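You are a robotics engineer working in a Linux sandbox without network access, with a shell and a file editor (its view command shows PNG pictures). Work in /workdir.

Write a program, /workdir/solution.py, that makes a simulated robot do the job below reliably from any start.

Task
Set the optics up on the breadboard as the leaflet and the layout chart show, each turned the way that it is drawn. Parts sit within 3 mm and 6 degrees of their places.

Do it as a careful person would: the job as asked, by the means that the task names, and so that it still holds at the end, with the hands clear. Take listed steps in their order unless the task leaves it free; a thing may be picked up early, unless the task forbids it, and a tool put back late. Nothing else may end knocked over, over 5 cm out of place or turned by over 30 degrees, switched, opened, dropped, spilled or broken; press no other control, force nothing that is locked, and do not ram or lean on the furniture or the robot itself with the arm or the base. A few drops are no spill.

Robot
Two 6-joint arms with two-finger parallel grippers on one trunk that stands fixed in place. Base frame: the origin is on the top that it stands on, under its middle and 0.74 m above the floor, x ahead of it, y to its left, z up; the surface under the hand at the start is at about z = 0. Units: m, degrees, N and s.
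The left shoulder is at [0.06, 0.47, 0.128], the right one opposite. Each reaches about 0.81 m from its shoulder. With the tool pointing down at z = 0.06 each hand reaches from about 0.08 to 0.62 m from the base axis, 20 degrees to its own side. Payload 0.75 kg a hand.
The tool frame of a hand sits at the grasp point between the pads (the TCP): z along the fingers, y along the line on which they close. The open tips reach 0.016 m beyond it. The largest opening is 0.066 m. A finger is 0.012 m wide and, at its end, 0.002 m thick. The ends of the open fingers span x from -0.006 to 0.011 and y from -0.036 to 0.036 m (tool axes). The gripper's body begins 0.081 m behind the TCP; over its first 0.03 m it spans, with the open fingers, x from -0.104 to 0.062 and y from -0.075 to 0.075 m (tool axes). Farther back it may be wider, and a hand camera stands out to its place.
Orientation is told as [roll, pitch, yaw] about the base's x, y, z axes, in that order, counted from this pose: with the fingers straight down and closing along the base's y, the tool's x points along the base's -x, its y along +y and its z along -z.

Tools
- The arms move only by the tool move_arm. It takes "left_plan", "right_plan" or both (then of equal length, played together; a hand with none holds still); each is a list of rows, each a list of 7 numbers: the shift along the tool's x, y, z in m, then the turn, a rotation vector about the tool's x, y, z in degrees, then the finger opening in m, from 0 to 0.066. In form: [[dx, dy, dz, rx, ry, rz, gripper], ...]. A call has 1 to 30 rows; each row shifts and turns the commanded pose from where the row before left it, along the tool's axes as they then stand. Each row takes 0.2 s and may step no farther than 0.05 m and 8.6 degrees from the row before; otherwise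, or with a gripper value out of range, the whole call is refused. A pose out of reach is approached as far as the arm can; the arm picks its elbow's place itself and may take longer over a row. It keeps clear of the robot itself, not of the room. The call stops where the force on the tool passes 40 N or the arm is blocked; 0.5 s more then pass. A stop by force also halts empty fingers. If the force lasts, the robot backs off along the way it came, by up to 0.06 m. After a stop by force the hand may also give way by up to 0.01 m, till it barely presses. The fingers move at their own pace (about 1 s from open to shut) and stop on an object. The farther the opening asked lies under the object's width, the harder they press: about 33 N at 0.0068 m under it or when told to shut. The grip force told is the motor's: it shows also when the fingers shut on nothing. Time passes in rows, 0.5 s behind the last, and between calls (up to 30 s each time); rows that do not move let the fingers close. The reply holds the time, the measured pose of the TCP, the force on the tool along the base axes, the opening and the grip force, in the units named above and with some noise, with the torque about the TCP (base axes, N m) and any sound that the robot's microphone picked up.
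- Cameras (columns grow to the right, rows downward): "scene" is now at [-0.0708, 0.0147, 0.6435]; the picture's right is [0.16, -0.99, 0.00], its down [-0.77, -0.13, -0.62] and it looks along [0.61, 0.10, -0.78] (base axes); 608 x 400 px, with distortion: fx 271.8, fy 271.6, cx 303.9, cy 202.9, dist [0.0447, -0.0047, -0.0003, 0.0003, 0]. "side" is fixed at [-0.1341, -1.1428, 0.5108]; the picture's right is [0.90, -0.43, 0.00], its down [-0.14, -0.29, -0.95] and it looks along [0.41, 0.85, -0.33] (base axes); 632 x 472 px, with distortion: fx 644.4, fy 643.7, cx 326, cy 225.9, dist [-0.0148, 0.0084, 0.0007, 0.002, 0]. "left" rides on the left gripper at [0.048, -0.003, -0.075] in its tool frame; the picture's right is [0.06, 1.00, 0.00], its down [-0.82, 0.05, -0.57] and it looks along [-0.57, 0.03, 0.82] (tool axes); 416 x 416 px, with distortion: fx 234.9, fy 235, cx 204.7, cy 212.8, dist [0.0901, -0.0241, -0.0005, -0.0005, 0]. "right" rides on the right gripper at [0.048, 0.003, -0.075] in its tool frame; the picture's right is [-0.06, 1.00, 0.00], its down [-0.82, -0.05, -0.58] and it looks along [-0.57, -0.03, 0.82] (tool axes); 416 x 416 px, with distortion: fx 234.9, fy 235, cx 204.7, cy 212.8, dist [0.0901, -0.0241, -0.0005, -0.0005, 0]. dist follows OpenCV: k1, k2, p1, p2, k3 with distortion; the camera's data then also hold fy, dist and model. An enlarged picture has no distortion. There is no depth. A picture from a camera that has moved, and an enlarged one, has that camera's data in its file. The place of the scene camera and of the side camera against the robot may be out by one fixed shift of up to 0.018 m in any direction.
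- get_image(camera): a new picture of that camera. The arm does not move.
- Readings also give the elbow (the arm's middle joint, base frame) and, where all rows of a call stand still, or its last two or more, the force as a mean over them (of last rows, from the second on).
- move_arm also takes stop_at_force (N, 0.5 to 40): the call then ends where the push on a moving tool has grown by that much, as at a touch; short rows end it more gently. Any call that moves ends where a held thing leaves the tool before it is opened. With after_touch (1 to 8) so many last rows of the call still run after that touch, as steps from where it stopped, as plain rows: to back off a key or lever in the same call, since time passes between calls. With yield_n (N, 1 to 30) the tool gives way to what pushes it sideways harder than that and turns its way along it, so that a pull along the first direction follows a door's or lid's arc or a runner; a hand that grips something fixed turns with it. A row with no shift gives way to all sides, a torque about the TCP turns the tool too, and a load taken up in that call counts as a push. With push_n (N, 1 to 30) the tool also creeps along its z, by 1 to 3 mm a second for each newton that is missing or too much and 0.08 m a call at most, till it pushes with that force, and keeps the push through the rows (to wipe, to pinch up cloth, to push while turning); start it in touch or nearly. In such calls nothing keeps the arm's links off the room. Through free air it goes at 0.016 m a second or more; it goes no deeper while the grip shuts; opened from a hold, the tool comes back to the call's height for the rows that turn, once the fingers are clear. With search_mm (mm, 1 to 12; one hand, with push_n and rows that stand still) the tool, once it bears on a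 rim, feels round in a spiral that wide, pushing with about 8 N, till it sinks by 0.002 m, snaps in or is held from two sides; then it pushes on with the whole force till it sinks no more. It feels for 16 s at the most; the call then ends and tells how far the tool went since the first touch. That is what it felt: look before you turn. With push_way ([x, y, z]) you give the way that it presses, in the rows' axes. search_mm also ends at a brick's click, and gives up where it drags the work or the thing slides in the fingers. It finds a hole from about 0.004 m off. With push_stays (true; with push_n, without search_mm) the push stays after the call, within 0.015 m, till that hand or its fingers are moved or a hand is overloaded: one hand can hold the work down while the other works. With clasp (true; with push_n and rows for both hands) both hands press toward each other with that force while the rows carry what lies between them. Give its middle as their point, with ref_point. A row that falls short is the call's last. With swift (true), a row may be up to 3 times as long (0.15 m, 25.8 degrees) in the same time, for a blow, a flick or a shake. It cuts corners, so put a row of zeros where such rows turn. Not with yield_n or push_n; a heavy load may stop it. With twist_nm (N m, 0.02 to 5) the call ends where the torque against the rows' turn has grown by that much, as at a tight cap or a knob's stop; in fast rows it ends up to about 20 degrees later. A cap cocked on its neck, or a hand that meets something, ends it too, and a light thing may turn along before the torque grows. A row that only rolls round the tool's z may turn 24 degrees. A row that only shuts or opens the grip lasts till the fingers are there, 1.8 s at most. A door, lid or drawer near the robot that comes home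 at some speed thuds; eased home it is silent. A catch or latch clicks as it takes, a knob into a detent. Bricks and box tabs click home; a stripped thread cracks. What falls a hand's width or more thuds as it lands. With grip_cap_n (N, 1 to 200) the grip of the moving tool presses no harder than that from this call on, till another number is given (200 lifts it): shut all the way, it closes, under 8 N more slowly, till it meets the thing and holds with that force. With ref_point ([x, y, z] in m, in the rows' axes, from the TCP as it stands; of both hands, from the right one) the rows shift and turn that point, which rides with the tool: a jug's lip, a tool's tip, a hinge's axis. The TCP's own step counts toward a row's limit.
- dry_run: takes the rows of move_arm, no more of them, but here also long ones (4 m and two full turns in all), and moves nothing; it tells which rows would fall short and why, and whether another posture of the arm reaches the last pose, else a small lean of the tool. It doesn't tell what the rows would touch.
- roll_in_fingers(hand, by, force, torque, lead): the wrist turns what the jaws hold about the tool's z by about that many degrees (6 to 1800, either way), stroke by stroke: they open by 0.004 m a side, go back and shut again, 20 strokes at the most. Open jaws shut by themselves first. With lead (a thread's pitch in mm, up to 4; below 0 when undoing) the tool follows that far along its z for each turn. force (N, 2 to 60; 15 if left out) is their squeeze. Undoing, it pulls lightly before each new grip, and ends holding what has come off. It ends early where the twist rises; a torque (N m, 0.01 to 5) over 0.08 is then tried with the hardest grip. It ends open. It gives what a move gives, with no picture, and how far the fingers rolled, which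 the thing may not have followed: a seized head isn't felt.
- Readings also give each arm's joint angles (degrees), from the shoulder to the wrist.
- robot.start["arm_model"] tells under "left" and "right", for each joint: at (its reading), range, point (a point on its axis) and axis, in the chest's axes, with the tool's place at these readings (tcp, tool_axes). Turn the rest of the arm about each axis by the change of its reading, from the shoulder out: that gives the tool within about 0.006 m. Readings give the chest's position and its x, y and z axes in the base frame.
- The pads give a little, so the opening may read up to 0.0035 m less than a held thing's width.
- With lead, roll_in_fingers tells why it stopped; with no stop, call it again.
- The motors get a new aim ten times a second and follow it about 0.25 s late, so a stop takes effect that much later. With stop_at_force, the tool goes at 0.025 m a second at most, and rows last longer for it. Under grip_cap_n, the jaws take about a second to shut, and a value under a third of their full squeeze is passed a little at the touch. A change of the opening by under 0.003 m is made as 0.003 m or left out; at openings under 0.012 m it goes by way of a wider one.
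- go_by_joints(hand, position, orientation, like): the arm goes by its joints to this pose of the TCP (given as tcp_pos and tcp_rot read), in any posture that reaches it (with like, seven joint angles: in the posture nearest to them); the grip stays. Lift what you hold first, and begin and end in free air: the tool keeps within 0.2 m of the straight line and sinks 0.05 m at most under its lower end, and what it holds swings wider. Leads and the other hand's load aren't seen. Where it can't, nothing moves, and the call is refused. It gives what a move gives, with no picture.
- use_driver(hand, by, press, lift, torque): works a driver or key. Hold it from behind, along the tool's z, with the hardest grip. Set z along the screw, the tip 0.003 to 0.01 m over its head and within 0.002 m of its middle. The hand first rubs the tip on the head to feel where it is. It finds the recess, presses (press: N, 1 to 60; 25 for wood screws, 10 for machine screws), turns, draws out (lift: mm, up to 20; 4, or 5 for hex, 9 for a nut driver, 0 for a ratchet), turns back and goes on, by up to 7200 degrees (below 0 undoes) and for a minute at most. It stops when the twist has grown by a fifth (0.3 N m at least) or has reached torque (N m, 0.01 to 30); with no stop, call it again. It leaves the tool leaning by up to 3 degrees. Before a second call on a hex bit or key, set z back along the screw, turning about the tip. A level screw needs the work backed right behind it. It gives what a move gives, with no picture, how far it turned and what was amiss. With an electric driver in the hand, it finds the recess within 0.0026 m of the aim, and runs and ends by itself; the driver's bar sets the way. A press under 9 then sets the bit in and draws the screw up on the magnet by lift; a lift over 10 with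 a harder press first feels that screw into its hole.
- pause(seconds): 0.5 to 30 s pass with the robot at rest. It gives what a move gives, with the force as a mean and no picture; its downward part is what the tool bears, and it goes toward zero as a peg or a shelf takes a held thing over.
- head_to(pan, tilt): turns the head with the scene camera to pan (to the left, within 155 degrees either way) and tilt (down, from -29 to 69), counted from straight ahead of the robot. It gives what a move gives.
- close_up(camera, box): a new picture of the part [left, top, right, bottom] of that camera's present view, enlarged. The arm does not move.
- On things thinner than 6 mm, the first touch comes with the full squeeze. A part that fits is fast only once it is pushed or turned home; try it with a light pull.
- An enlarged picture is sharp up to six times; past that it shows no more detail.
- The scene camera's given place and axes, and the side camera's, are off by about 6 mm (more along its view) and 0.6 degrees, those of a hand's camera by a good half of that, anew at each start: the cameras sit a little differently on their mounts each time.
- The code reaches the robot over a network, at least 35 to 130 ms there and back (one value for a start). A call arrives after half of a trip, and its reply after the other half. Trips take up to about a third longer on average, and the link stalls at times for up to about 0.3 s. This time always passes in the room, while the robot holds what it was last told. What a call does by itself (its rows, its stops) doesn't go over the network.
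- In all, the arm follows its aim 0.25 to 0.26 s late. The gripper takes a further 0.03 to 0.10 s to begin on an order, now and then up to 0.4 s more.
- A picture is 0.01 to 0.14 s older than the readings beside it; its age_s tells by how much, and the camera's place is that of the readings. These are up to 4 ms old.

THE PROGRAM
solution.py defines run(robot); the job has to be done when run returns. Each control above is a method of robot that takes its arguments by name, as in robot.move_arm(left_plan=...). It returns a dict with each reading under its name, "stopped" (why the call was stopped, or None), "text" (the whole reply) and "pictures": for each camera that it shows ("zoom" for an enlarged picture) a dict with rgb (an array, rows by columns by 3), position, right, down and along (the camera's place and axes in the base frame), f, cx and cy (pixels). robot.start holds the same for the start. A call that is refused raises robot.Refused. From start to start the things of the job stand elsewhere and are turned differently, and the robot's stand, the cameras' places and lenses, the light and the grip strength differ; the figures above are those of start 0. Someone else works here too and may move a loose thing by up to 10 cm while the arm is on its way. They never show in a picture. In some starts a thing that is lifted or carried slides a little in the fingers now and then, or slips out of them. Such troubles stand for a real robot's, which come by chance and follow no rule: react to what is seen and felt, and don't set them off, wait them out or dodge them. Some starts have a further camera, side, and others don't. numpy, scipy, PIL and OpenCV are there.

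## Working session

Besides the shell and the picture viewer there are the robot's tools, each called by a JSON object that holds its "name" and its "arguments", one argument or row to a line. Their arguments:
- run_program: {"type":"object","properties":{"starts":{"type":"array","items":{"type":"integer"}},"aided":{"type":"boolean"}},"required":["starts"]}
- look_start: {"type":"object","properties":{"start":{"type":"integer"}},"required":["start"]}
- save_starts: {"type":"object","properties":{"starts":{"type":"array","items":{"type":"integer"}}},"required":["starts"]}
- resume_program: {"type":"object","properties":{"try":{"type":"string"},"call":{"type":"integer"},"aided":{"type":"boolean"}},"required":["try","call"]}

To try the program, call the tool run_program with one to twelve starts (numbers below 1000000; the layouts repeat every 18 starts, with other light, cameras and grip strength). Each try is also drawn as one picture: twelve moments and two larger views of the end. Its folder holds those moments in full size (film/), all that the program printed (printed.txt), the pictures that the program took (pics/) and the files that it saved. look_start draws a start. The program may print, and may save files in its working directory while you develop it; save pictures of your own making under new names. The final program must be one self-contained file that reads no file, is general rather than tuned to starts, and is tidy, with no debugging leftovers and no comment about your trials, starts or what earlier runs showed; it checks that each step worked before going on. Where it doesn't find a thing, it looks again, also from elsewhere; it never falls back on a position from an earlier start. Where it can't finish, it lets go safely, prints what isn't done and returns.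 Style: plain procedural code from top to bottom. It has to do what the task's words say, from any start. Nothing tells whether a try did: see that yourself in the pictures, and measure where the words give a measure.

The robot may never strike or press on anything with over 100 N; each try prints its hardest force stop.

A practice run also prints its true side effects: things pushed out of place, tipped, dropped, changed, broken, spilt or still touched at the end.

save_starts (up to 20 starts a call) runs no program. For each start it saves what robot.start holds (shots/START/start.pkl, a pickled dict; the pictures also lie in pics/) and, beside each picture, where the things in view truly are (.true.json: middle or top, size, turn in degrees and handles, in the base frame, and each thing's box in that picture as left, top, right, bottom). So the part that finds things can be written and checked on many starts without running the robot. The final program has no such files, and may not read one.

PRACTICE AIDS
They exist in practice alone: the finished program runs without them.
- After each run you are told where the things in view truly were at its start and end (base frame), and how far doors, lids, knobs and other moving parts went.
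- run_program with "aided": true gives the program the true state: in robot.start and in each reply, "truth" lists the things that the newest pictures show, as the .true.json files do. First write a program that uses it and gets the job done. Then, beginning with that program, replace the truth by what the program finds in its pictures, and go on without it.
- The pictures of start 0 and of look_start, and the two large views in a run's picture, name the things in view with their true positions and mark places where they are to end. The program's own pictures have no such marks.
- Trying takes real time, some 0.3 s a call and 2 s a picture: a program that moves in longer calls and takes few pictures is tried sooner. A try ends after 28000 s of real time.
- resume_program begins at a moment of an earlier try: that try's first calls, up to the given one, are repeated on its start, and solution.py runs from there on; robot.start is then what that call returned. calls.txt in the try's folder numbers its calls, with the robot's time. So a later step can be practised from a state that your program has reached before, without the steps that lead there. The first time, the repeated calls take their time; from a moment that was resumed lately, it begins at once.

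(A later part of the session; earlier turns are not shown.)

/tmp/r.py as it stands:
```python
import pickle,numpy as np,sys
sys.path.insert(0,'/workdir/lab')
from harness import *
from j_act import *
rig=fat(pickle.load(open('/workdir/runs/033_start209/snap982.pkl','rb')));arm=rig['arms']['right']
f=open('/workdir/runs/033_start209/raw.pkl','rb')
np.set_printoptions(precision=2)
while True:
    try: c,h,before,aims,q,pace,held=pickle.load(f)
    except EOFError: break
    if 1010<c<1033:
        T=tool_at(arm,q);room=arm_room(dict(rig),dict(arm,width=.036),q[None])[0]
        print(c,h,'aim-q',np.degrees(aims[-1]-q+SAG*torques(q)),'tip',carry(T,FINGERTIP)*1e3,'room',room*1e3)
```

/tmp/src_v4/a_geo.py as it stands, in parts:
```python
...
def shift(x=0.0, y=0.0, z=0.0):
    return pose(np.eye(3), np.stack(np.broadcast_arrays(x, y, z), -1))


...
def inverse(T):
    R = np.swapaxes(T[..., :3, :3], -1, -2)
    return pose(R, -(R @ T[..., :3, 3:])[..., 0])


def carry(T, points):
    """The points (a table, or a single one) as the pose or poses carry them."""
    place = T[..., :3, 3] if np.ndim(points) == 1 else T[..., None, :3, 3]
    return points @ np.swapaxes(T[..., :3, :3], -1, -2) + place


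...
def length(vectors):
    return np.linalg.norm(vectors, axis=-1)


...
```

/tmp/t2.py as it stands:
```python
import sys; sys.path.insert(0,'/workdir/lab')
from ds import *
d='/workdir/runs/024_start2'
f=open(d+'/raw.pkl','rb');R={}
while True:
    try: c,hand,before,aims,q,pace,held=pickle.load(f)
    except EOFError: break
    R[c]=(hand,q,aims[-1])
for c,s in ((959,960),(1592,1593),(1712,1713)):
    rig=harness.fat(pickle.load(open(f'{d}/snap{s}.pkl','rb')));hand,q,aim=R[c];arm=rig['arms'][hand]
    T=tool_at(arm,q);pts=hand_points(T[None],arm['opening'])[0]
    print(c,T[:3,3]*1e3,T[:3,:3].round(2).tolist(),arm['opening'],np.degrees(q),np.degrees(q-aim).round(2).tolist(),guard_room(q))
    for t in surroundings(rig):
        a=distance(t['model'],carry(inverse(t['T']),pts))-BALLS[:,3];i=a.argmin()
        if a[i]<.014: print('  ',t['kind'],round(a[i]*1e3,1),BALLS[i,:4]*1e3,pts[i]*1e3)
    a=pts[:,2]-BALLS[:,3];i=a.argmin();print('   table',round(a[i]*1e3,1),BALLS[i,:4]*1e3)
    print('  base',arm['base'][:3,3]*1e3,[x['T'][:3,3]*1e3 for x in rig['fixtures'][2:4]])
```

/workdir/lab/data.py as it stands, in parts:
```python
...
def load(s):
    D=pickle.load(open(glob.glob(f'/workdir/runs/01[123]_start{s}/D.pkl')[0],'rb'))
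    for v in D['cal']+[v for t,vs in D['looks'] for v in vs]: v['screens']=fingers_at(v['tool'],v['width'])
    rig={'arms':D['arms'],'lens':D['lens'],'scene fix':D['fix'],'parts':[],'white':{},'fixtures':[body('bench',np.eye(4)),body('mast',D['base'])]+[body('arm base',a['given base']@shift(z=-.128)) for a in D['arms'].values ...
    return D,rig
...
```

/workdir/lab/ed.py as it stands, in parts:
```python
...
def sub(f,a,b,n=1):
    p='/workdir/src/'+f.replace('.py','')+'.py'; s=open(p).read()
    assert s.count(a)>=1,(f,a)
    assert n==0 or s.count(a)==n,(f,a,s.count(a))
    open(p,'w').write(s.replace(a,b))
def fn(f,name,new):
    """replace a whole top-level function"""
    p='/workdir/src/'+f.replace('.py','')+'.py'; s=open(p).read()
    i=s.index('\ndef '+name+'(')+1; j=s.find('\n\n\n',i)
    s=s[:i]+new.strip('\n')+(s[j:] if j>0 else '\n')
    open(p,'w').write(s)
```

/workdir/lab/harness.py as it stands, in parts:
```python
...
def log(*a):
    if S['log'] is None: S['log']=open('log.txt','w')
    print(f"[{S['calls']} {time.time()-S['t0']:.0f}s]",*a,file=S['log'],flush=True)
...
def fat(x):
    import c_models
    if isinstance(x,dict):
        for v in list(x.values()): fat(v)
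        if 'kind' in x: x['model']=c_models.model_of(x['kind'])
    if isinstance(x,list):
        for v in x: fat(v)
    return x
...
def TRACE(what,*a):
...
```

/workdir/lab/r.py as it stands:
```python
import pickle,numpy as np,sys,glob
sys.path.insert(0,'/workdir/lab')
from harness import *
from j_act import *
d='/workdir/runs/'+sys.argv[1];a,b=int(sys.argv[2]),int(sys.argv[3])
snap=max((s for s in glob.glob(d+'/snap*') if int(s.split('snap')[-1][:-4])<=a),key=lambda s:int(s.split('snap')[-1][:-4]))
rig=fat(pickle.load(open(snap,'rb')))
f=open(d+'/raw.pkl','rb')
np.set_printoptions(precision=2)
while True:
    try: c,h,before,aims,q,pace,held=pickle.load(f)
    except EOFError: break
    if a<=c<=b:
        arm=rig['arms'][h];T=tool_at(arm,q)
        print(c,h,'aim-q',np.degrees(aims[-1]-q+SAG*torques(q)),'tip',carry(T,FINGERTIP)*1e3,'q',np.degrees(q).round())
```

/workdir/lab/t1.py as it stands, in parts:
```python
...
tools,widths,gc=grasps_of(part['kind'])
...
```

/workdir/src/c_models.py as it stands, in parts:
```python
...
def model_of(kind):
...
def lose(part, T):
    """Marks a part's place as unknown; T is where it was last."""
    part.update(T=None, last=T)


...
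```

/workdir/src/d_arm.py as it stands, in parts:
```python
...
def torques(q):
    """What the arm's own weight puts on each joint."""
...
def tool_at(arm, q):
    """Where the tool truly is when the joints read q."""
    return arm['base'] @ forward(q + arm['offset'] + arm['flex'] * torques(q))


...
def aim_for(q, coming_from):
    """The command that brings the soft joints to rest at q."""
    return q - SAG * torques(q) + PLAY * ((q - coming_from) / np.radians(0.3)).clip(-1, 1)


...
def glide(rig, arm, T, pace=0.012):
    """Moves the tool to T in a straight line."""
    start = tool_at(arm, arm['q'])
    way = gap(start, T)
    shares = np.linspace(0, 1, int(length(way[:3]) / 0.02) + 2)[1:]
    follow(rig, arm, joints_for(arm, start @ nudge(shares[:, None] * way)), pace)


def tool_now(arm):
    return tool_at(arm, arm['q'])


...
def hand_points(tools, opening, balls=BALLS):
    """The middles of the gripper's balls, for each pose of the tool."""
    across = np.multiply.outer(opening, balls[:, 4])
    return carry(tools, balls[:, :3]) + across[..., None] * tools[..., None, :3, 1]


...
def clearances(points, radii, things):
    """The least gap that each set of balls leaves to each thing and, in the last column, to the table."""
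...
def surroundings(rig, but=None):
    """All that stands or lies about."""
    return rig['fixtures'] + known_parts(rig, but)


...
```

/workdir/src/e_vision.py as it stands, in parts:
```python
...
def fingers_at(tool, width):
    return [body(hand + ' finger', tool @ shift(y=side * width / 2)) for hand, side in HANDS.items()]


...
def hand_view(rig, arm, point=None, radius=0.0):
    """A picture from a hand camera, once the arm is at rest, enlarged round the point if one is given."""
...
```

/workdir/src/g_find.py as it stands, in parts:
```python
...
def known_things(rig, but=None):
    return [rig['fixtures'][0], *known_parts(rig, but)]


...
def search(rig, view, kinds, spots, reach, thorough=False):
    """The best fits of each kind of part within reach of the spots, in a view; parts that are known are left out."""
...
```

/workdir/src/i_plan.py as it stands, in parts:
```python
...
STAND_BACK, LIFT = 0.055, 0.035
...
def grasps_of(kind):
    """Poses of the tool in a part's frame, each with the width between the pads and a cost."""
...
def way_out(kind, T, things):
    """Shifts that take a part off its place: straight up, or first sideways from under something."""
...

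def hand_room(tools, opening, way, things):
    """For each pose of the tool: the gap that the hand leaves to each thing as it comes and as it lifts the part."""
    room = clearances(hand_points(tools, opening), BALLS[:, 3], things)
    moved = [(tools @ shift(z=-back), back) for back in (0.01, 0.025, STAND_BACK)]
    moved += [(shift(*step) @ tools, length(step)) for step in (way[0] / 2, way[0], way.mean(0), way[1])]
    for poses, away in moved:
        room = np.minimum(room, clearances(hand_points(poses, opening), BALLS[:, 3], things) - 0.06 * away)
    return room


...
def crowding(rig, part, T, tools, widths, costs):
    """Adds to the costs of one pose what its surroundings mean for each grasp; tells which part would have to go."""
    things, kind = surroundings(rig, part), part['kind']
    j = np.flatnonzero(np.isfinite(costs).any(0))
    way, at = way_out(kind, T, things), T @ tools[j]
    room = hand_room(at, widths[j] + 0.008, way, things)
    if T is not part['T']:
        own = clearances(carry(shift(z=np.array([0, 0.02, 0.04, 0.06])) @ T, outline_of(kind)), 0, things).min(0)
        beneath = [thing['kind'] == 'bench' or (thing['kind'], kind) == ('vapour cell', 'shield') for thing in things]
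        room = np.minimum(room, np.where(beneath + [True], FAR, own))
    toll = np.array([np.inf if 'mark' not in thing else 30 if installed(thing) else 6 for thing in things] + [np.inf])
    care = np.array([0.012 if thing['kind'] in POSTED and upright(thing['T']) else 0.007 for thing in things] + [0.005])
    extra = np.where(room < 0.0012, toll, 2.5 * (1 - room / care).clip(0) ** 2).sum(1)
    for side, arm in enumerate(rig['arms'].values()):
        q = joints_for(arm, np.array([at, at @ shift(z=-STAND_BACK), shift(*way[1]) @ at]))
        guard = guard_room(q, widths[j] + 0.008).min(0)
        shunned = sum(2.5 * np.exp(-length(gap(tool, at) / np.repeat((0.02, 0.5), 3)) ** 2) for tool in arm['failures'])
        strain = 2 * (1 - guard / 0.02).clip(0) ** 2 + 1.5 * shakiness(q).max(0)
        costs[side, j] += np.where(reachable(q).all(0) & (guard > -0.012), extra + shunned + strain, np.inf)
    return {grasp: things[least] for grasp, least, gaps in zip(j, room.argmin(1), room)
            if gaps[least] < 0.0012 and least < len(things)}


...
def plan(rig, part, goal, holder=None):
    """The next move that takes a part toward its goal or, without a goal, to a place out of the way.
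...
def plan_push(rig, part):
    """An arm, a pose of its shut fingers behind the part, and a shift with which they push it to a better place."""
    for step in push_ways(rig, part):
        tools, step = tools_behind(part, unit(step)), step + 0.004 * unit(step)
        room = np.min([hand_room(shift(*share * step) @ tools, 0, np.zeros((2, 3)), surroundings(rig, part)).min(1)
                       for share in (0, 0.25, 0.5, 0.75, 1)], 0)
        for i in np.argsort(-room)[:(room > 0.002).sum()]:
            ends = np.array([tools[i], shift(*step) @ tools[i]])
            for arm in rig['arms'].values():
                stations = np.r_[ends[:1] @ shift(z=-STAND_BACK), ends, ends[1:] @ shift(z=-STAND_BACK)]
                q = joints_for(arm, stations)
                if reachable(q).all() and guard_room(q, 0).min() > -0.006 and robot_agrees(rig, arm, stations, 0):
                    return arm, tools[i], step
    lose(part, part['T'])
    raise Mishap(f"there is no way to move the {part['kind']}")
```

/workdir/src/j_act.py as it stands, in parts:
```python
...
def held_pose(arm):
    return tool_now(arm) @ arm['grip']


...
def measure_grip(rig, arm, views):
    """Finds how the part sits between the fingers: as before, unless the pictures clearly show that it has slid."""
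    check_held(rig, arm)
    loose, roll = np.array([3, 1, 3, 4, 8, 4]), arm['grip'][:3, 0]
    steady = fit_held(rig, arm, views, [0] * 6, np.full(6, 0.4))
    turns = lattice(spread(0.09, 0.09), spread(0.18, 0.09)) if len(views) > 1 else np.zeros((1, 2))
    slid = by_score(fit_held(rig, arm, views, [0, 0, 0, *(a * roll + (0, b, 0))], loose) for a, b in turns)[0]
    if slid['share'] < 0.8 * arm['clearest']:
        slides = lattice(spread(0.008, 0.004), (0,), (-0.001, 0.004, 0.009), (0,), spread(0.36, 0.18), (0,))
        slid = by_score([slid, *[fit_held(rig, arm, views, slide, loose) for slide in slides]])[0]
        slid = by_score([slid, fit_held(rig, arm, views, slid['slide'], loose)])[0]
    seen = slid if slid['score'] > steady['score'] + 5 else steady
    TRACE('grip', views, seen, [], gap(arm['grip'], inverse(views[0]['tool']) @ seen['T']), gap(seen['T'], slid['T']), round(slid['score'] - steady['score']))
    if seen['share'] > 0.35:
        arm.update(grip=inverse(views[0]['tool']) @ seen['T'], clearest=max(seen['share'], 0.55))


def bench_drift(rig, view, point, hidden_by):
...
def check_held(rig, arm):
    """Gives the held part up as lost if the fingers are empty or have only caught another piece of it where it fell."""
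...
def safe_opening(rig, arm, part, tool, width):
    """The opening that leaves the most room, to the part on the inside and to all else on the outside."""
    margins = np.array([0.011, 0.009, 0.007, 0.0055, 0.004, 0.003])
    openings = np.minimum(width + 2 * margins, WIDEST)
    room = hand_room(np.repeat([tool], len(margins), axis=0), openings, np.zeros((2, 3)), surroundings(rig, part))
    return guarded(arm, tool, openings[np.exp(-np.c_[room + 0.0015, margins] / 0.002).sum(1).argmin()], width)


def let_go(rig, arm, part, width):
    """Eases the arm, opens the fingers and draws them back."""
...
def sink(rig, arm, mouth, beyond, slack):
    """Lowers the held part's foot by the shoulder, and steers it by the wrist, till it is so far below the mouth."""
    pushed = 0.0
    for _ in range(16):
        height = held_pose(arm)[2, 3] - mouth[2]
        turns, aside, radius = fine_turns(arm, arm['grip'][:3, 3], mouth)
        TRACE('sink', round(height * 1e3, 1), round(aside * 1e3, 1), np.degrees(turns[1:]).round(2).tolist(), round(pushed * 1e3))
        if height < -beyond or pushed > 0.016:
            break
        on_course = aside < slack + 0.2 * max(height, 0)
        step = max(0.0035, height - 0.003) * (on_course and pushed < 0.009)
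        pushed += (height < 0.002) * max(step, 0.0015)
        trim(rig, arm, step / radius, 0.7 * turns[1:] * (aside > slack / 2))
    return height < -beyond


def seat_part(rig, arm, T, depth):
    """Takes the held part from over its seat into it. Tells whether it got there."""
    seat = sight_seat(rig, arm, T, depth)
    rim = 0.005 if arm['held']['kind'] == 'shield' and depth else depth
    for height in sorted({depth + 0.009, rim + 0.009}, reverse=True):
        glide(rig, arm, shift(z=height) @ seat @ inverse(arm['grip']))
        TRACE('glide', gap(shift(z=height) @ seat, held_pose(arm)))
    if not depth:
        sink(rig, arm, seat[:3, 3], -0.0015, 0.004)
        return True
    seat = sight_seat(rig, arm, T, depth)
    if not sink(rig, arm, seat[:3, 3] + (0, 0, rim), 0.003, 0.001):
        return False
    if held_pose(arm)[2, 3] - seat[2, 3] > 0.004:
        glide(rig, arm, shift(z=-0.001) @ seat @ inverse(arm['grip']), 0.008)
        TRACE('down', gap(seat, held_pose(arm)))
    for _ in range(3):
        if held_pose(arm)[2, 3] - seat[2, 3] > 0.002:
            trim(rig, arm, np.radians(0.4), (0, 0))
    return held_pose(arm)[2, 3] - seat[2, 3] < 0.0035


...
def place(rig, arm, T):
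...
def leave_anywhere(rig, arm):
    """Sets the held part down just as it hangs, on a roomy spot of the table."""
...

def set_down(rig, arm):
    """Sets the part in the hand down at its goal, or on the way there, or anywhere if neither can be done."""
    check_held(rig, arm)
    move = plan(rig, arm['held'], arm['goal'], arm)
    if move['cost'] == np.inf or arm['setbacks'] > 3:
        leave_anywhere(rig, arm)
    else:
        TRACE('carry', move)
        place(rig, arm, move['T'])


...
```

```bash
cd /workdir; cat src/f_calibrate.py; cat lab/build.py lab/ed.py lab/t2.py
```

```text
from e_vision import *


# --------------------------------------------------------------- finding the board and calibrating the arms

# Likely sizes of an arm's errors: joint offsets, the camera's mount, the base's place, and flex under load.
ERROR_SIZES = np.r_[np.radians([0.7, 0.7, 0.7, 3, 3, 3]), [0.004] * 3, np.radians([0.4] * 3), 0.015, 0.015, 0.001,
                    np.radians([0.15, 0.15, 1]), np.radians([0.01, 0.1, 0.2, 0.3, 0.4, 0.01])]
HEAD_POSES = [(0, 60), (6, 56), (-6, 64)]
# Poses of the left hand from which it looks at the board: place, turn and lean. The right hand's are mirrored.
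BOARD_LOOKS = [(-0.1, 0.13, 0.22, -50, 0), (-0.03, 0.2, 0.19, -140, 15), (0, 0.1, 0.2, 170, 25),
               (-0.08, 0.02, 0.19, -100, -15), (-0.06, 0.12, 0.2, 0, 30), (0, 0.05, 0.2, 60, 10),
               (-0.06, 0.25, 0.2, -20, -5), (-0.14, 0.05, 0.19, 10, 0)]


def new_rig(robot):
    """All that the program knows about the robot and the room."""
    start = robot.start
    rig = {'robot': robot, 'arms': {}, 'parts': [], 'fixtures': [], 'scene fix': np.eye(4), 'white': {},
           'tries': Counter(), 'busy': [(0, 0)], 'unfound': []}
    for hand in HANDS:
        lens = view_of(start['pictures'][hand])
        axes = Rotation.from_matrix(np.transpose(start['arm_model'][hand]['tool_axes'])).as_matrix()
        mount = inverse(pose(axes, start[hand + '_tcp_pos'])) @ lens['T']
        rig['arms'][hand] = {'hand': hand, 'lens': lens, 'given mount': mount, 'given base': shoulder(hand),
                             'opening': WIDEST, 'held': None, 'parked': True, 'attempt': None, 'failures': []}
        set_errors(rig['arms'][hand], np.zeros(len(ERROR_SIZES)))
    note(rig, start)
    return rig


def set_errors(arm, errors):
    offset, mount, base, flex = np.split(errors * ERROR_SIZES, 4)
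    arm.update(errors=errors, offset=offset, mount=arm['given mount'] @ nudge(mount),
               base=arm['given base'] @ nudge(base), flex=flex)


def board_marks():
    """Points on the board's red lines, white labels and black holes."""
    marks = {'red': [], 'white': [], 'black': []}
    for piece in model_of('bench')['pieces']:
        if piece['facing'] is not None and piece['paint'] in marks:
            size = np.ptp(piece['points'], axis=0)
            along = spread(max(0, size.max() / 2 - 0.005), 0.008)[:, None] * (size == size.max())
            marks[piece['paint']].append(piece['points'].mean(0) + along)
    return {paint: np.concatenate(points).astype('f4') for paint, points in marks.items()}


def board_likeness(view, poses, scale):
    """How well the board's marks match the picture, for each pose of the board; scale is in pixels per metre."""
    rgb = view['rgb'].astype('f4')
    grey = rgb.mean(2)
    red = ((rgb[..., 0] - rgb[..., 1:].max(2)) / (rgb[..., 0] + 20) * 3).clip(0, 1)
    light = cv2.GaussianBlur(grey, (0, 0), scale * 0.0015) / (cv2.GaussianBlur(grey, (0, 0), scale * 0.012) + 5)
    cues = dict(red=cv2.dilate(red, np.ones((3, 3))), white=(3 * light - 3).clip(-1, 1),
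                black=(3 - 3 * light).clip(-0.3, 1))
    marks, scores = board_marks(), []
    for some in np.array_split((inverse(view['T']) @ poses).astype('f4'), len(poses) // 2000 + 1):
        uv = {paint: pixels(view, carry(some, points)) for paint, points in marks.items()}
        scores.append(sum((sample(cues[paint], uv[paint]) * inside(view, uv[paint])).sum(1) for paint in marks))
    return np.concatenate(scores)


def find_board(rig):
    """Finds the board with the scene camera, and makes its frame the frame of everything."""
    pan, tilt = HEAD_POSES[rig['tries']['bearings'] % len(HEAD_POSES)]
    note(rig, rig['robot'].head_to(pan=pan, tilt=tilt))
    rig['tries']['bearings'] += 1
    rig['scene fix'] = np.eye(4)
    view = rig['lens'] = scene_view(rig)
    x, y, facing = lattice(np.arange(0.2, 0.46, 0.005), np.arange(-0.14, 0.18, 0.005), spread(16, 2)).T
    guesses = shift(x, y) @ turn('z', facing)
    board = fit(body('bench', guesses[board_likeness(view, guesses, 400).argmax()]), [view], [], (3, 2, 2, 1.5))
    views = [scene_view(rig, carry(board['T'], np.array([0, y, 0.02])), 0.17) for y in (-0.22, 0, 0.22)]
    board = fit(board, views, [], (5, 3, 2, 2, 1.5))
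    if board['share'] < 0.2:
        raise Mishap('the breadboard is not in sight')
    T = board['T']
    rig['scene fix'] = inverse(T)
    rig['lens'] = dict(view, T=inverse(T) @ view['T'])
    base = inverse(shift(*T[:2, 3]) @ turn('z', np.degrees(np.arctan2(T[1, 0], T[0, 0]))))
    rig['fixtures'] = [body('bench', np.eye(4)), body('mast', base)]
    for hand, arm in rig['arms'].items():
        arm['given base'] = base @ shoulder(hand)
        set_errors(arm, arm['errors'])
        rig['fixtures'].append(body('arm base', arm['base'] @ shift(z=-0.128)))


def sighting(view, board):
    """The camera pose that a fit of the board gives, with weights for how well each direction is known."""
    T = inverse(board['T']) @ view['T']
    about_eye = np.eye(6)
    about_eye[:3, 3:] = np.cross(np.eye(3), T[:3, 3])
    doubt = (np.linalg.inv(board['firmness'] + np.eye(6)) * 1.5 ** 2
             + about_eye @ np.diag([0.0002] * 3 + [0.001] * 3) ** 2 @ about_eye.T)
    return view['q'], inverse(T), np.linalg.inv(np.linalg.cholesky(doubt))


def fit_arm(arm, sightings):
    """Finds the arm's errors that explain the sightings best."""
    q, seen, weights = map(np.array, zip(*sightings))

    def misses(errors):
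        set_errors(arm, errors)
        miss = gap(np.eye(4), tool_at(arm, q) @ arm['mount'] @ seen)
        return np.r_[np.einsum('nij,nj->ni', weights, miss).ravel(), errors]

    set_errors(arm, least_squares(misses, arm['errors'], loss='soft_l1', f_scale=2).x)


def search_board(view, doubt):
    """Fits the board in a view whose direction may be off by so many degrees."""
    turns = lattice(spread(doubt, 0.75), spread(doubt, 0.75), spread(0.6 * doubt, 0.15 * doubt))
    guesses = view['T'] @ pose(Rotation.from_rotvec(turns, degrees=True).as_matrix()) @ inverse(view['T'])
    scores, fits = board_likeness(view, guesses, 1200), []
    for _ in range(3):
        best = scores.argmax()
        scores[np.abs(turns - turns[best])[:, :2].max(1) < 2] = -np.inf
        fits.append(fit(body('bench', guesses[best]), [view], [], (6, 4, 3)))
    return fit(max(fits, key=lambda board: board['share']), [view], [], (2, 1.5, 1.5))


def calibrate(rig, arm):
    """Looks at the board from several sides to learn where the hand truly is. Returns the views."""
    side, views, sightings = HANDS[arm['hand']], [], []
    for x, y, z, facing, lean in BOARD_LOOKS:
        q = joints_for(arm, shift(x, side * y, z) @ turn('z', side * facing) @ DOWN @ turn('y', lean))
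        if not reachable(q) or arm_room(rig, arm, q[None])[0] < 0.025:
            continue
        travel(rig, arm, q)
        views.append(hand_view(rig, arm))
        board = search_board(views[-1], 10 if len(sightings) < 3 else 4)
        if board['share'] > 0.25:
            sightings.append(sighting(views[-1], board))
            fit_arm(arm, sightings)
    boards = [fit(body('bench', np.eye(4)), [posed(arm, view)], [], (4, 2, 1.5)) for view in views]
    sightings = [sighting(view, board) for view, board in zip(views, boards) if board['share'] > 0.25]
    if len(sightings) < 4:
        raise Mishap(f"the {arm['hand']} hand's camera does not see the board")
    fit_arm(arm, sightings)
    return [posed(arm, view) for view in views]


def fold_arms(rig):
    for arm in rig['arms'].values():
        go_by_joints(rig, arm, backward(shift(z=0.03) @ forward(arm['q'])))
        follow(rig, arm, [parked(arm)])


def table_views(rig):
    """Enlarged scene pictures that together cover the table."""
    lens, views = rig['lens'], []
    rows, columns = lens['rgb'].shape[:2]
    x, y, z = lattice(np.arange(-0.04, 0.68, 0.02), spread(0.66, 0.02), (0, 0.09)).T
    uv = project(lens, carry(rig['fixtures'][1]['T'], np.c_[x, y, z]))
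    size = np.array([columns, rows]) / 4.6
    for corner in lattice(np.linspace(0, columns - size[0], 5),
                          np.linspace(max(0, uv[:, 1].min()), min(rows, uv[:, 1].max()) - size[1], 4)):
        if ((uv > corner) & (uv < corner + size)).all(1).sum() > 10:
            view = take_picture(rig, 'scene', [*corner.tolist(), *(corner + size).tolist()])
            views.append(dict(view, T=rig['scene fix'] @ view['T']))
    return views


def look_at(rig, point, earlier=(), radius=0.075):
    """Brings a hand camera over the point, from another side than the earlier views had, and takes a picture."""
    way, roll = directions(120), np.arange(0, 360, 30)
    way = way[way[:, 2] > 0.65]
    novelty = np.min([length(way - unit(eye_of(view) - point)) for view in earlier] + [np.full(len(way), 0.8)], 0)
    probes = point + 0.015 * directions(14) + (0, 0, 0.005)
    things = [thing for thing in surroundings(rig) if length(middle_of(thing) - point) > 0.03]
    choices = []
    for away, toll in ((0.24, 0), (0.32, 1)):
        cameras = shift(*(point + away * way).T) @ heading(-way)
        open_view = [in_sight(dict(rig['lens'], T=T), probes, things).mean() for T in cameras]
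        cameras = stack(cameras[:, None] @ turn('z', roll) @ turn('x', -8))
        merit = np.repeat(4 * novelty + 3 * np.array(open_view) + way[:, 2] - toll, len(roll))
        for hand, arm in rig['arms'].items():
            q = joints_for(arm, cameras @ inverse(arm['mount']))
            k = np.flatnonzero(reachable(q))
            room, height = arm_room(rig, arm, q[k])
            effort = 0.3 * np.abs(q - arm['q']).max(1) + arm['parked'] + shakiness(q)
            choices += [(merit[i] - effort[i], hand, tuple(q[i])) for i in k[(room > 0.025) & (height > 0.115)]]
    if not choices:
        return None
    _, hand, q = max(choices)
    park(rig, other_arm(rig, hand))
    travel(rig, rig['arms'][hand], np.array(q))
    return hand_view(rig, rig['arms'][hand], point, radius)


def other_arm(rig, hand):
    return rig['arms']['left' if hand == 'right' else 'right']
import glob,re
out=[]
for f in sorted(glob.glob('/workdir/src/[a-j]_*.py')):
    lines=[l for l in open(f).read().split('\n') if not re.match(r'from [a-j]_\w+ import',l) and not re.search(r'\b(TRACE|SNAP|RAW)\(',l) and l.strip()!="before = arm['q'], arm['aim']"]
    out.append('\n'.join(lines).strip('\n'))
s='\n\n\n'.join(out)+'\n'
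s=s.replace("def run(robot):\n    rig = new_rig(robot)\n    work(rig)\n\n\ndef work(rig):\n    checked = False\n","def run(robot):\n    rig, checked = new_rig(robot), False\n")
open('/workdir/solution.py','w').write(s)
print(len(s.split('\n')),'lines; long:',[i+1 for i,l in enumerate(s.split('\n')) if len(l)>120])
compile(s,'s','exec')
import sys
def sub(f,a,b,n=1):
    p='/workdir/src/'+f.replace('.py','')+'.py'; s=open(p).read()
    assert s.count(a)>=1,(f,a)
    assert n==0 or s.count(a)==n,(f,a,s.count(a))
    open(p,'w').write(s.replace(a,b))
def fn(f,name,new):
    """replace a whole top-level function"""
    p='/workdir/src/'+f.replace('.py','')+'.py'; s=open(p).read()
    i=s.index('\ndef '+name+'(')+1; j=s.find('\n\n\n',i)
    s=s[:i]+new.strip('\n')+(s[j:] if j>0 else '\n')
    open(p,'w').write(s)
import sys,pickle,time
from harness import *
import harness
harness.log=lambda *a:None
from j_act import *
import i_plan
i_plan.robot_agrees=lambda rig,arm,tools,o: guard_room(joints_for(arm,tools),o).min()>-0.006
rig=fat(pickle.load(open(sys.argv[1],'rb')))
part=[p for p in rig['parts'] if p['kind'].startswith(sys.argv[2])][0]
t=time.time();W=push_ways(rig,part);print(time.time()-t)
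others=known_parts(rig,part)
for step in W[:14]: print(step*1e3,pick_cost(dict(rig, parts=others), dict(part, T=shift(*step) @ part['T'])))
t=time.time();a,tool,step=plan_push(rig,part);print(time.time()-t,a['hand'],step*1e3,carry(inverse(part['T'])@tool,FINGERTIP)*1e3,tool[:3,2].round(2)*100)
```

```bash
cd /workdir/lab; cat > s11.py <<'E'
import sys,glob,re,pickle,numpy as np
from harness import *
from j_act import *
rows=[]
for d in sorted(glob.glob('/workdir/runs/0[23]*')):
    if int(d.split('/')[-1][:3])<28: continue
    try: L=open(d+'/log.txt').read().split('\n');f=open(d+'/raw.pkl','rb')
    except: continue
    lag={}
    while True:
        try: c,h,before,aims,q,pace,held=pickle.load(f)
        except Exception: break
        lag[c]=np.degrees(aims[-1]-q+SAG*torques(q))[1]
    seq=[]
    for i,l in enumerate(L):
        m=re.search(r'CARRY (.*) (left|right) cost',l)
        if m: kind=m[1];z=float(l.split(' to ')[-1].split(']')[0].split()[-1]);flat=z<14
        if ' sink ' in l:
            w=l.split('sink ')[1].split();seq.append((float(w[0]),lag.get(int(l[1:].split()[0]),0)))
        elif seq:
            if not flat: rows.append((max(s[1] for s in seq),seq[-1][0]<-3,max([s[1] for s in seq if s[0]>2]+[0]),d.split('/')[-1],l.split(']')[0],kind))
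            seq=[]
ok=[r for r in rows if r[1]];no=[r for r in rows if not r[1]]
np.set_printoptions(precision=2)
print(len(ok),np.percentile([r[0] for r in ok],[50,75,90,95,98,99]),len(no),np.percentile([r[0] for r in no],[5,25,50,75,90,100]))
for r in sorted(ok)[::-1][:10]: print(r)
print()
for r in sorted(rows,key=lambda r:-r[2])[:10]: print(r)
E
python s11.py | cut -c1-200
```

```text
360 [0.75 0.88 1.01 1.15 1.28 1.57] 112 [0.23 0.54 0.69 0.82 0.99 1.53]
(np.float64(2.91253364675938), True, np.float64(2.4911019988465677), '033_start209', '[1034 1250s', 'filter')
(np.float64(1.7363513144211307), True, np.float64(0.5960547851283772), '032_start205', '[1175 1321s', 'shield')
(np.float64(1.6392628203155009), True, np.float64(0.7693053676032091), '032_start201', '[1037 1318s', 'shield')
(np.float64(1.614229135640848), True, np.float64(0.6594087740739257), '030_start8', '[1197 1109s', 'filter')
(np.float64(1.5395402524303696), True, np.float64(0.7785063028405144), '032_start202', '[326 613s', 'isolator')
(np.float64(1.4732012526642702), True, np.float64(0.846643237954697), '030_start15', '[570 581s', 'lens')
(np.float64(1.3796914526388182), True, np.float64(1.3796914526388182), '030_start17', '[899 906s', 'filter')
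(np.float64(1.2823978501067879), True, np.float64(0.6785880634744856), '032_start205', '[906 1169s', 'filter')
(np.float64(1.2800558617453521), True, 0, '032_start203', '[443 676s', 'lens')
(np.float64(1.1971233486403967), True, np.float64(0.27588234118972654), '033_start209', '[565 603s', 'lens')

(np.float64(2.91253364675938), True, np.float64(2.4911019988465677), '033_start209', '[1034 1250s', 'filter')
(np.float64(1.3796914526388182), True, np.float64(1.3796914526388182), '030_start17', '[899 906s', 'filter')
(np.float64(1.3313155294333179), False, np.float64(1.2739271708429398), '033_start208', '[253 398s', 'half-wave plate')
(np.float64(1.1589877473267114), True, np.float64(1.1589877473267114), '030_start17', '[818 853s', 'quarter-wave plate')
(np.float64(1.0342936079754306), True, np.float64(1.0342936079754306), '032_start207', '[969 1133s', 'splitter cube')
(np.float64(1.0056284039407009), True, np.float64(1.0056284039407009), '030_start15', '[1189 1140s', 'vapour cell')
(np.float64(1.0234957430932083), True, np.float64(1.0022961351020805), '033_start209', '[419 507s', 'isolator')
(np.float64(0.9718230742507737), False, np.float64(0.9718230742507737), '033_start15', '[1050 1317s', 'splitter cube')
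(np.float64(0.9363234508941769), True, np.float64(0.9363234508941769), '029_start11', '[917 793s', 'filter')
(np.float64(1.0369383866922968), True, np.float64(0.9330436154523133), '032_start201', '[513 736s', 'photodiode')
```

```bash
cd /workdir/lab; cp -r ../src /tmp/src_v5; cat > /tmp/e.py <<'E'
from ed import *
fn('i_plan','hand_room','''
def hand_room(tools, opening, things):
    """For each pose of the tool: the gap that the hand leaves to each thing as it comes along its fingers."""
    return np.min([clearances(hand_points(tools @ shift(z=-back), opening), BALLS[:, 3], things) - 0.06 * back
                   for back in (0, 0.01, 0.025, STAND_BACK)], axis=0)


def lifting_room(tools, widths, way, things):
    """The same as it shuts on a part and takes it this way out."""
    return np.min([clearances(hand_points(shift(*step) @ tools, widths), BALLS[:, 3], things) - 0.06 * length(step)
                   for step in (0 * way[0], way[0] / 2, way[0], way.mean(0), way[1])], axis=0)
''')
sub('i_plan',"    room = hand_room(at, widths[j] + 0.008, way, things)\n","    room = np.minimum(hand_room(at, widths[j] + 0.008, things), lifting_room(at, widths[j], way, things))\n")
sub('i_plan',"hand_room(shift(*share * step) @ tools, 0, np.zeros((2, 3)), surroundings(rig, part))","hand_room(shift(*share * step) @ tools, 0, surroundings(rig, part))")
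sub('j_act',"openings, np.zeros((2, 3)), surroundings(rig, part))","openings, surroundings(rig, part))")
sub('j_act',"""        if height < -beyond or pushed > 0.016:
""","""        strain = (arm['aim'] - aim_for(arm['q'], arm['q']))[1]
        if height < -beyond or pushed > 0.016 or strain > np.radians(1.8):
""")
sub('j_act','''    """Finds how the part sits between the fingers: as before, unless the pictures clearly show that it has slid."""
''','''    """Finds how the part sits between the fingers: as before, unless the pictures clearly show that it has slid.

    Tells whether they show it well enough.
    """
''')
sub('j_act',"""clearest=max(seen['share'], 0.55))
""","""clearest=max(seen['share'], 0.55))
    return seen['share'] > 0.35
""")
sub('j_act',"""    return held_pose(arm)[2, 3] - seat[2, 3] < 0.0035
""","""    return held_pose(arm)[2, 3] - seat[2, 3] < 0.0035 and sits_home(rig, arm, seat)
""")
sub('j_act','''def seat_part(rig, arm, T, depth):''','''def sits_home(rig, arm, seat):
    """Whether the held part shows down in its seat, and has not given way between the fingers instead."""
    view = hand_view(rig, arm, carry(held_pose(arm), arm['held']['model']['centre']), 0.055)
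    shown = measure_grip(rig, arm, [dict(view, screens=[*view['screens'], *known_things(rig, arm['held'])])])
    miss = gap(seat, held_pose(arm))
    TRACE('home', shown, miss)
    return shown and length(miss[:3]) < 0.006 and length(miss[3:5]) < np.radians(8)


def seat_part(rig, arm, T, depth):''')
fn('j_act','set_down','''
def put_back(rig, arm):
    """Leaves a part that does not come away where it was picked up."""
    part = arm['held']
    if arm['setbacks'] < 4:
        glide(rig, arm, part['T'] @ inverse(arm['grip']))
    arm['failures'].append(tool_now(arm))
    lose(part, part['T'])
    let_go(rig, arm, part, arm['width'] + 0.001)


def set_down(rig, arm):
    """Sets the part in the hand down at its goal, or on the way there, or anywhere if neither can be done."""
    check_held(rig, arm)
    if arm['setbacks'] > 1 and length(gap(arm['held']['T'], held_pose(arm))[:3]) < 0.028:
        return put_back(rig, arm)
    move = plan(rig, arm['held'], arm['goal'], arm)
    if move['cost'] == np.inf or arm['setbacks'] > 3:
        return leave_anywhere(rig, arm)
    TRACE('carry', move)
    return place(rig, arm, move['T'])
''')
E
PYTHONPATH=. python /tmp/e.py; export OMP_NUM_THREADS=1 OPENBLAS_NUM_THREADS=1; python t1.py ../runs/033_start209/snap1037.pkl filter 0 2>&1 | head -50
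```

```text
[[   2. -999.  -51.  -53.]
 [ 989.   10. -145.  104.]
 [ 145.  -50.  988.   13.]
 [   0.    0.    0. 1000.]]
finite [411 286]
finite [46 38]
left 318 1.4 w36 [-0.8  0.  23. ] [-26.   0. -97.] tilt 7.0 guard 316.0 None
left 319 1.5 w36 [-1.8  0.  19.2] [-26.   0. -97.] tilt 7.0 guard 316.0 None
left 1470 1.6 w36 [-0.8  0.  29.5] [-26.   0. -97.] tilt 7.0 guard 318.0 None
left 1471 1.8 w36 [-1.8  0.  25.6] [-26.   0. -97.] tilt 7.0 guard 317.0 None
left 315 1.9 w36 [ 0.   0.  18.9] [   0.    0. -100.] tilt 9.0 guard 309.0 None
left 798 1.9 w36 [-4.3  0.  15.1] [-26.   0. -97.] tilt 7.0 guard 317.0 None
left 312 2.0 w36 [ 0.   0.  22.9] [   0.    0. -100.] tilt 9.0 guard 254.0 None
left 314 2.1 w36 [ 0.   0.  22.9] [   0.    0. -100.] tilt 9.0 guard 308.0 None
left 799 2.2 w36 [-5.3  0.  11.2] [-26.   0. -97.] tilt 7.0 guard 317.0 None
left 1464 2.3 w36 [ 0.   0.  29.4] [   0.    0. -100.] tilt 9.0 guard 252.0 None
left 890 2.3 w36 [0.  0.  7.1] [   0.    0. -100.] tilt 9.0 guard 313.0 None
left 792 2.4 w36 [-3.5  0.  15. ] [   0.    0. -100.] tilt 9.0 guard 256.0 None
left 1465 2.5 w36 [ 0.   0.  25.4] [   0.    0. -100.] tilt 9.0 guard 253.0 None
left 793 2.5 w36 [-3.5  0.  11. ] [   0.    0. -100.] tilt 9.0 guard 257.0 None
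left 313 2.6 w36 [ 0.   0.  18.9] [   0.    0. -100.] tilt 9.0 guard 255.0 None
left 1950 2.7 w36 [-7.2  0.  15.1] [-26.   0. -97.] tilt 7.0 guard 319.0 None
left 1467 2.7 w36 [ 0.   0.  25.4] [   0.    0. -100.] tilt 9.0 guard 308.0 None
left 1951 2.8 w36 [-8.2  0.  11.2] [-26.   0. -97.] tilt 7.0 guard 319.0 None
left 1466 2.8 w36 [ 0.   0.  29.4] [   0.    0. -100.] tilt 9.0 guard 306.0 None
left 1948 2.9 w36 [-7.2  0.  15.1] [-26.   0. -97.] tilt 7.0 guard 273.0 None
left 1949 3.1 w36 [-8.2  0.  11.2] [-26.   0. -97.] tilt 7.0 guard 273.0 None
left 218 3.5 w36 [ 3.5  0.  15. ] [   0.    0. -100.] tilt 9.0 guard 311.0 None
left 888 3.5 w36 [0.  0.  7.1] [   0.    0. -100.] tilt 9.0 guard 258.0 None
left 891 3.7 w36 [0.  0.  3.1] [   0.    0. -100.] tilt 9.0 guard 314.0 None
left 795 30.1 w36 [-3.5  0.  11. ] [   0.    0. -100.] tilt 9.0 guard 311.0 quarter-wave plate
right 312 2.5 w36 [ 0.   0.  22.9] [   0.    0. -100.] tilt 9.0 guard 302.0 None
right 792 2.8 w36 [-3.5  0.  15. ] [   0.    0. -100.] tilt 9.0 guard 308.0 None
right 793 2.8 w36 [-3.5  0.  11. ] [   0.    0. -100.] tilt 9.0 guard 309.0 None
right 315 2.9 w36 [ 0.   0.  18.9] [   0.    0. -100.] tilt 9.0 guard 252.0 None
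right 1464 2.9 w36 [ 0.   0.  29.4] [   0.    0. -100.] tilt 9.0 guard 301.0 None
right 1465 3.0 w36 [ 0.   0.  25.4] [   0.    0. -100.] tilt 9.0 guard 302.0 None
right 314 3.0 w36 [ 0.   0.  22.9] [   0.    0. -100.] tilt 9.0 guard 251.0 None
right 313 3.0 w36 [ 0.   0.  18.9] [   0.    0. -100.] tilt 9.0 guard 303.0 None
right 890 3.2 w36 [0.  0.  7.1] [   0.    0. -100.] tilt 9.0 guard 255.0 None
right 1467 3.6 w36 [ 0.   0.  25.4] [   0.    0. -100.] tilt 9.0 guard 250.0 None
right 1466 3.8 w36 [ 0.   0.  29.4] [   0.    0. -100.] tilt 9.0 guard 249.0 None
right 888 3.9 w36 [0.  0.  7.1] [   0.    0. -100.] tilt 9.0 guard 306.0 None
right 218 4.5 w36 [ 3.5  0.  15. ] [   0.    0. -100.] tilt 9.0 guard 250.0 None
right 891 4.6 w36 [0.  0.  3.1] [   0.    0. -100.] tilt 9.0 guard 256.0 None
right 308 30.2 w36 [ 0.8  0.  23. ] [ 26.   0. -97.] tilt 24.0 guard 359.0 quarter-wave plate
right 310 30.2 w36 [ 0.8  0.  23. ] [ 26.   0. -97.] tilt 24.0 guard 304.0 quarter-wave plate
right 309 30.3 w36 [ 1.8  0.  19.2] [ 26.   0. -97.] tilt 24.0 guard 359.0 quarter-wave plate
right 311 30.3 w36 [ 1.8  0.  19.2] [ 26.   0. -97.] tilt 24.0 guard 305.0 quarter-wave plate
right 788 30.3 w36 [-2.7  0.  15.1] [ 26.   0. -97.] tilt 24.0 guard 361.0 quarter-wave plate
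```

```bash
cd /workdir/lab; export OMP_NUM_THREADS=1 OPENBLAS_NUM_THREADS=1; python m.py 033_start209 2 600 1045_look 1049_look; python r.py 033_start209 1046 1056; cat > /tmp/r2.py <<'E'
import sys,pickle
sys.path.insert(0,'/workdir/lab')
from harness import *
from j_act import *
rig=fat(pickle.load(open('/workdir/runs/033_start209/snap1037.pkl','rb')))
part=[p for p in rig['parts'] if p['kind']=='filter'][0]
things=surroundings(rig,part);print([t['kind'] for t in things])
way=way_out('filter',part['T'],things);print(way*1e3)
tools,widths,gc=grasps_of('filter')
for j in (318,319,1470,315):
    at=part['T']@tools[[j]]
    print(j,hand_room(at,widths[[j]]+.008,things)[0]*1e3,lifting_room(at,widths[[j]],way,things)[0]*1e3)
E
python /tmp/r2.py; ls ../runs/033_start209/film ../runs/033_start209/pics | tail -22
```

```text
1046 left aim-q [ 0.19  1.25 -0.06  0.04 -0.11  0.02] tip [-59.29 106.34  89.3 ] q [-61.  21.  85.  -0.  64.  30.]
1047 left aim-q [-0.28  1.06 -0.89  0.18  0.04 -0.  ] tip [-56.03  98.14  62.72] q [-63.  32.  71.   5.  78.  24.]
1050 left aim-q [ 0.36 -0.84  0.77 -0.32 -0.59  0.46] tip [-54.28  98.46  33.8 ] q [-60.  24.  92.  -2.  50.  31.]
1051 left aim-q [ 0.14 -0.69  0.49 -0.13  0.07  0.17] tip [-52.52  98.27  34.04] q [-60.  24.  92.  -3.  50.  31.]
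1052 left aim-q [ 0.   -1.78 -0.75  0.05  1.   -0.33] tip [-52.56  98.75  34.13] q [-60.  24.  92.  -2.  51.  31.]
['bench', 'mast', 'arm base', 'arm base', 'easel', 'easel', 'iris', 'half-wave plate', 'isolator', 'fibre collimator', 'lens', 'photodiode', 'mirror', 'mirror', 'quarter-wave plate', 'mirror', 'vapour cell', 'beam dump', 'splitter cube', 'shield']
[[ 0.  0. 12.]
 [ 0.  0. 60.]]
318 [ 4.7 56.7 56.7 56.7 56.7 56.7 56.7 56.7 56.7 56.7 56.7 56.7 56.7 56.7  9.3 56.7 56.7 56.7 56.7 56.7 33.6] [ 3.2 56.4 56.4 56.4 56.4 56.4 56.4 56.4 56.4 56.4 56.4 56.4 56.4 56.4  6.2 56.4 56.4 56.4 56.4 56.4 33.8]
319 [ 4.9 56.7 56.7 56.7 56.7 56.7 56.7 56.7 56.7 56.7 56.7 56.7 56.7 56.7  8.6 56.7 56.7 56.7 56.7 56.7 29.7] [ 3.3 56.4 56.4 56.4 56.4 56.4 56.4 56.4 56.4 56.4 56.4 56.4 56.4 56.4  5.2 56.4 56.4 56.4 56.4 56.4 29.9]
1470 [ 6.3 56.7 56.7 56.7 56.7 56.7 56.7 56.7 56.7 56.7 56.7 56.7 56.7 56.7  9.5 56.7 56.7 56.7 56.7 56.7 40.1] [ 4.9 56.4 56.4 56.4 56.4 56.4 56.4 56.4 56.4 56.4 56.4 56.4 56.4 56.4  6.5 56.4 56.4 56.4 56.4 56.4 40.3]
315 [10.9 56.7 56.7 56.7 56.7 56.7 56.7 56.7 56.7 56.7 56.7 56.7 56.7 56.7  3.9 56.7 56.7 56.7 56.7 56.7 29.6] [ 6.6 56.4 56.4 56.4 56.4 56.4 56.4 56.4 56.4 56.4 56.4 56.4 56.4 56.4  1.6 56.4 56.4 56.4 56.4 56.4 29.8]
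973_zoom.json
973_zoom.png
974_zoom.json
974_zoom.png
977_zoom.json
977_zoom.png
978_zoom.json
978_zoom.png
989_zoom.json
989_zoom.png
992_zoom.json
992_zoom.png
993_zoom.json
993_zoom.png
994_zoom.json
994_zoom.png
995_zoom.json
995_zoom.png
996_zoom.json
996_zoom.png
997_zoom.json
997_zoom.png
```

View /tmp/m.png

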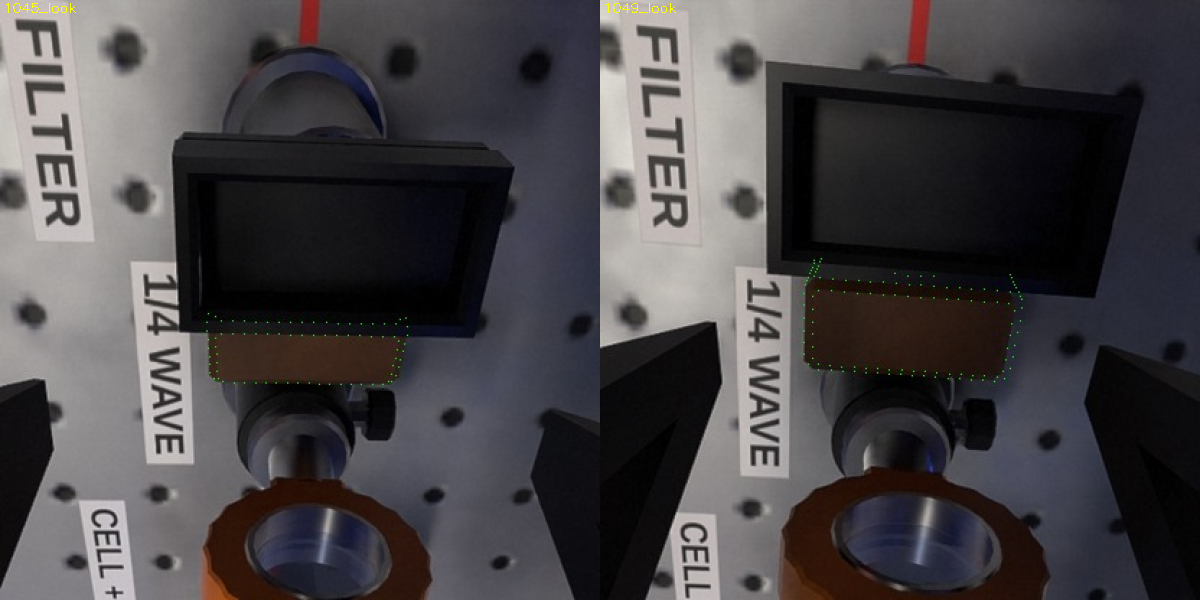

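```bash
cd /workdir/lab; export OMP_NUM_THREADS=1 OPENBLAS_NUM_THREADS=1; cat > /tmp/r2.py <<'E'
import sys,pickle
sys.path.insert(0,'/workdir/lab')
from harness import *
from j_act import *
rig=fat(pickle.load(open('/workdir/runs/033_start209/snap1037.pkl','rb')))
f=open('/workdir/runs/033_start209/raw.pkl','rb')
while True:
    c,h,before,aims,q,pace,held=pickle.load(f)
    if c==1051: break
arm=rig['arms']['left'];T=tool_at(arm,q)
b=model_of('bench');pts=np.r_[b['edges']['at'],b['skin']['at']];pts=pts[length(pts-(-.055,.11,.05))<.06]
for w in (.036,.0374):
  for fg in fingers_at(T,w):
    loc=carry(inverse(fg['T']),pts);P=fg['model']['faces'][0];d=(loc@P[:,:3].T+P[:,3]).max(1);print(w,d.min()*1e3,pts[d.argmin()]*1e3,loc[d.argmin()]*1e3)
  print('balls',clearances(hand_points(T[None],w),BALLS[:,3],rig['fixtures'][:1])[0,0]*1e3)
E
python /tmp/r2.py
```

```text
0.036 -0.22385517507468242 [-34.  115.2  59.8] [ 14.6   2.3 -10.9]
0.036 -1.2988480524736914 [-76.  115.2  59.8] [ 14.7  -3.6 -13.5]
balls 2.502423077821732
0.0374 0.47410922492532276 [-34.  115.2  59.8] [ 14.6   1.6 -10.9]
0.0374 -0.6008836524736989 [-76.  115.2  59.8] [ 14.7  -2.9 -13.5]
balls 3.1193833053112034
```

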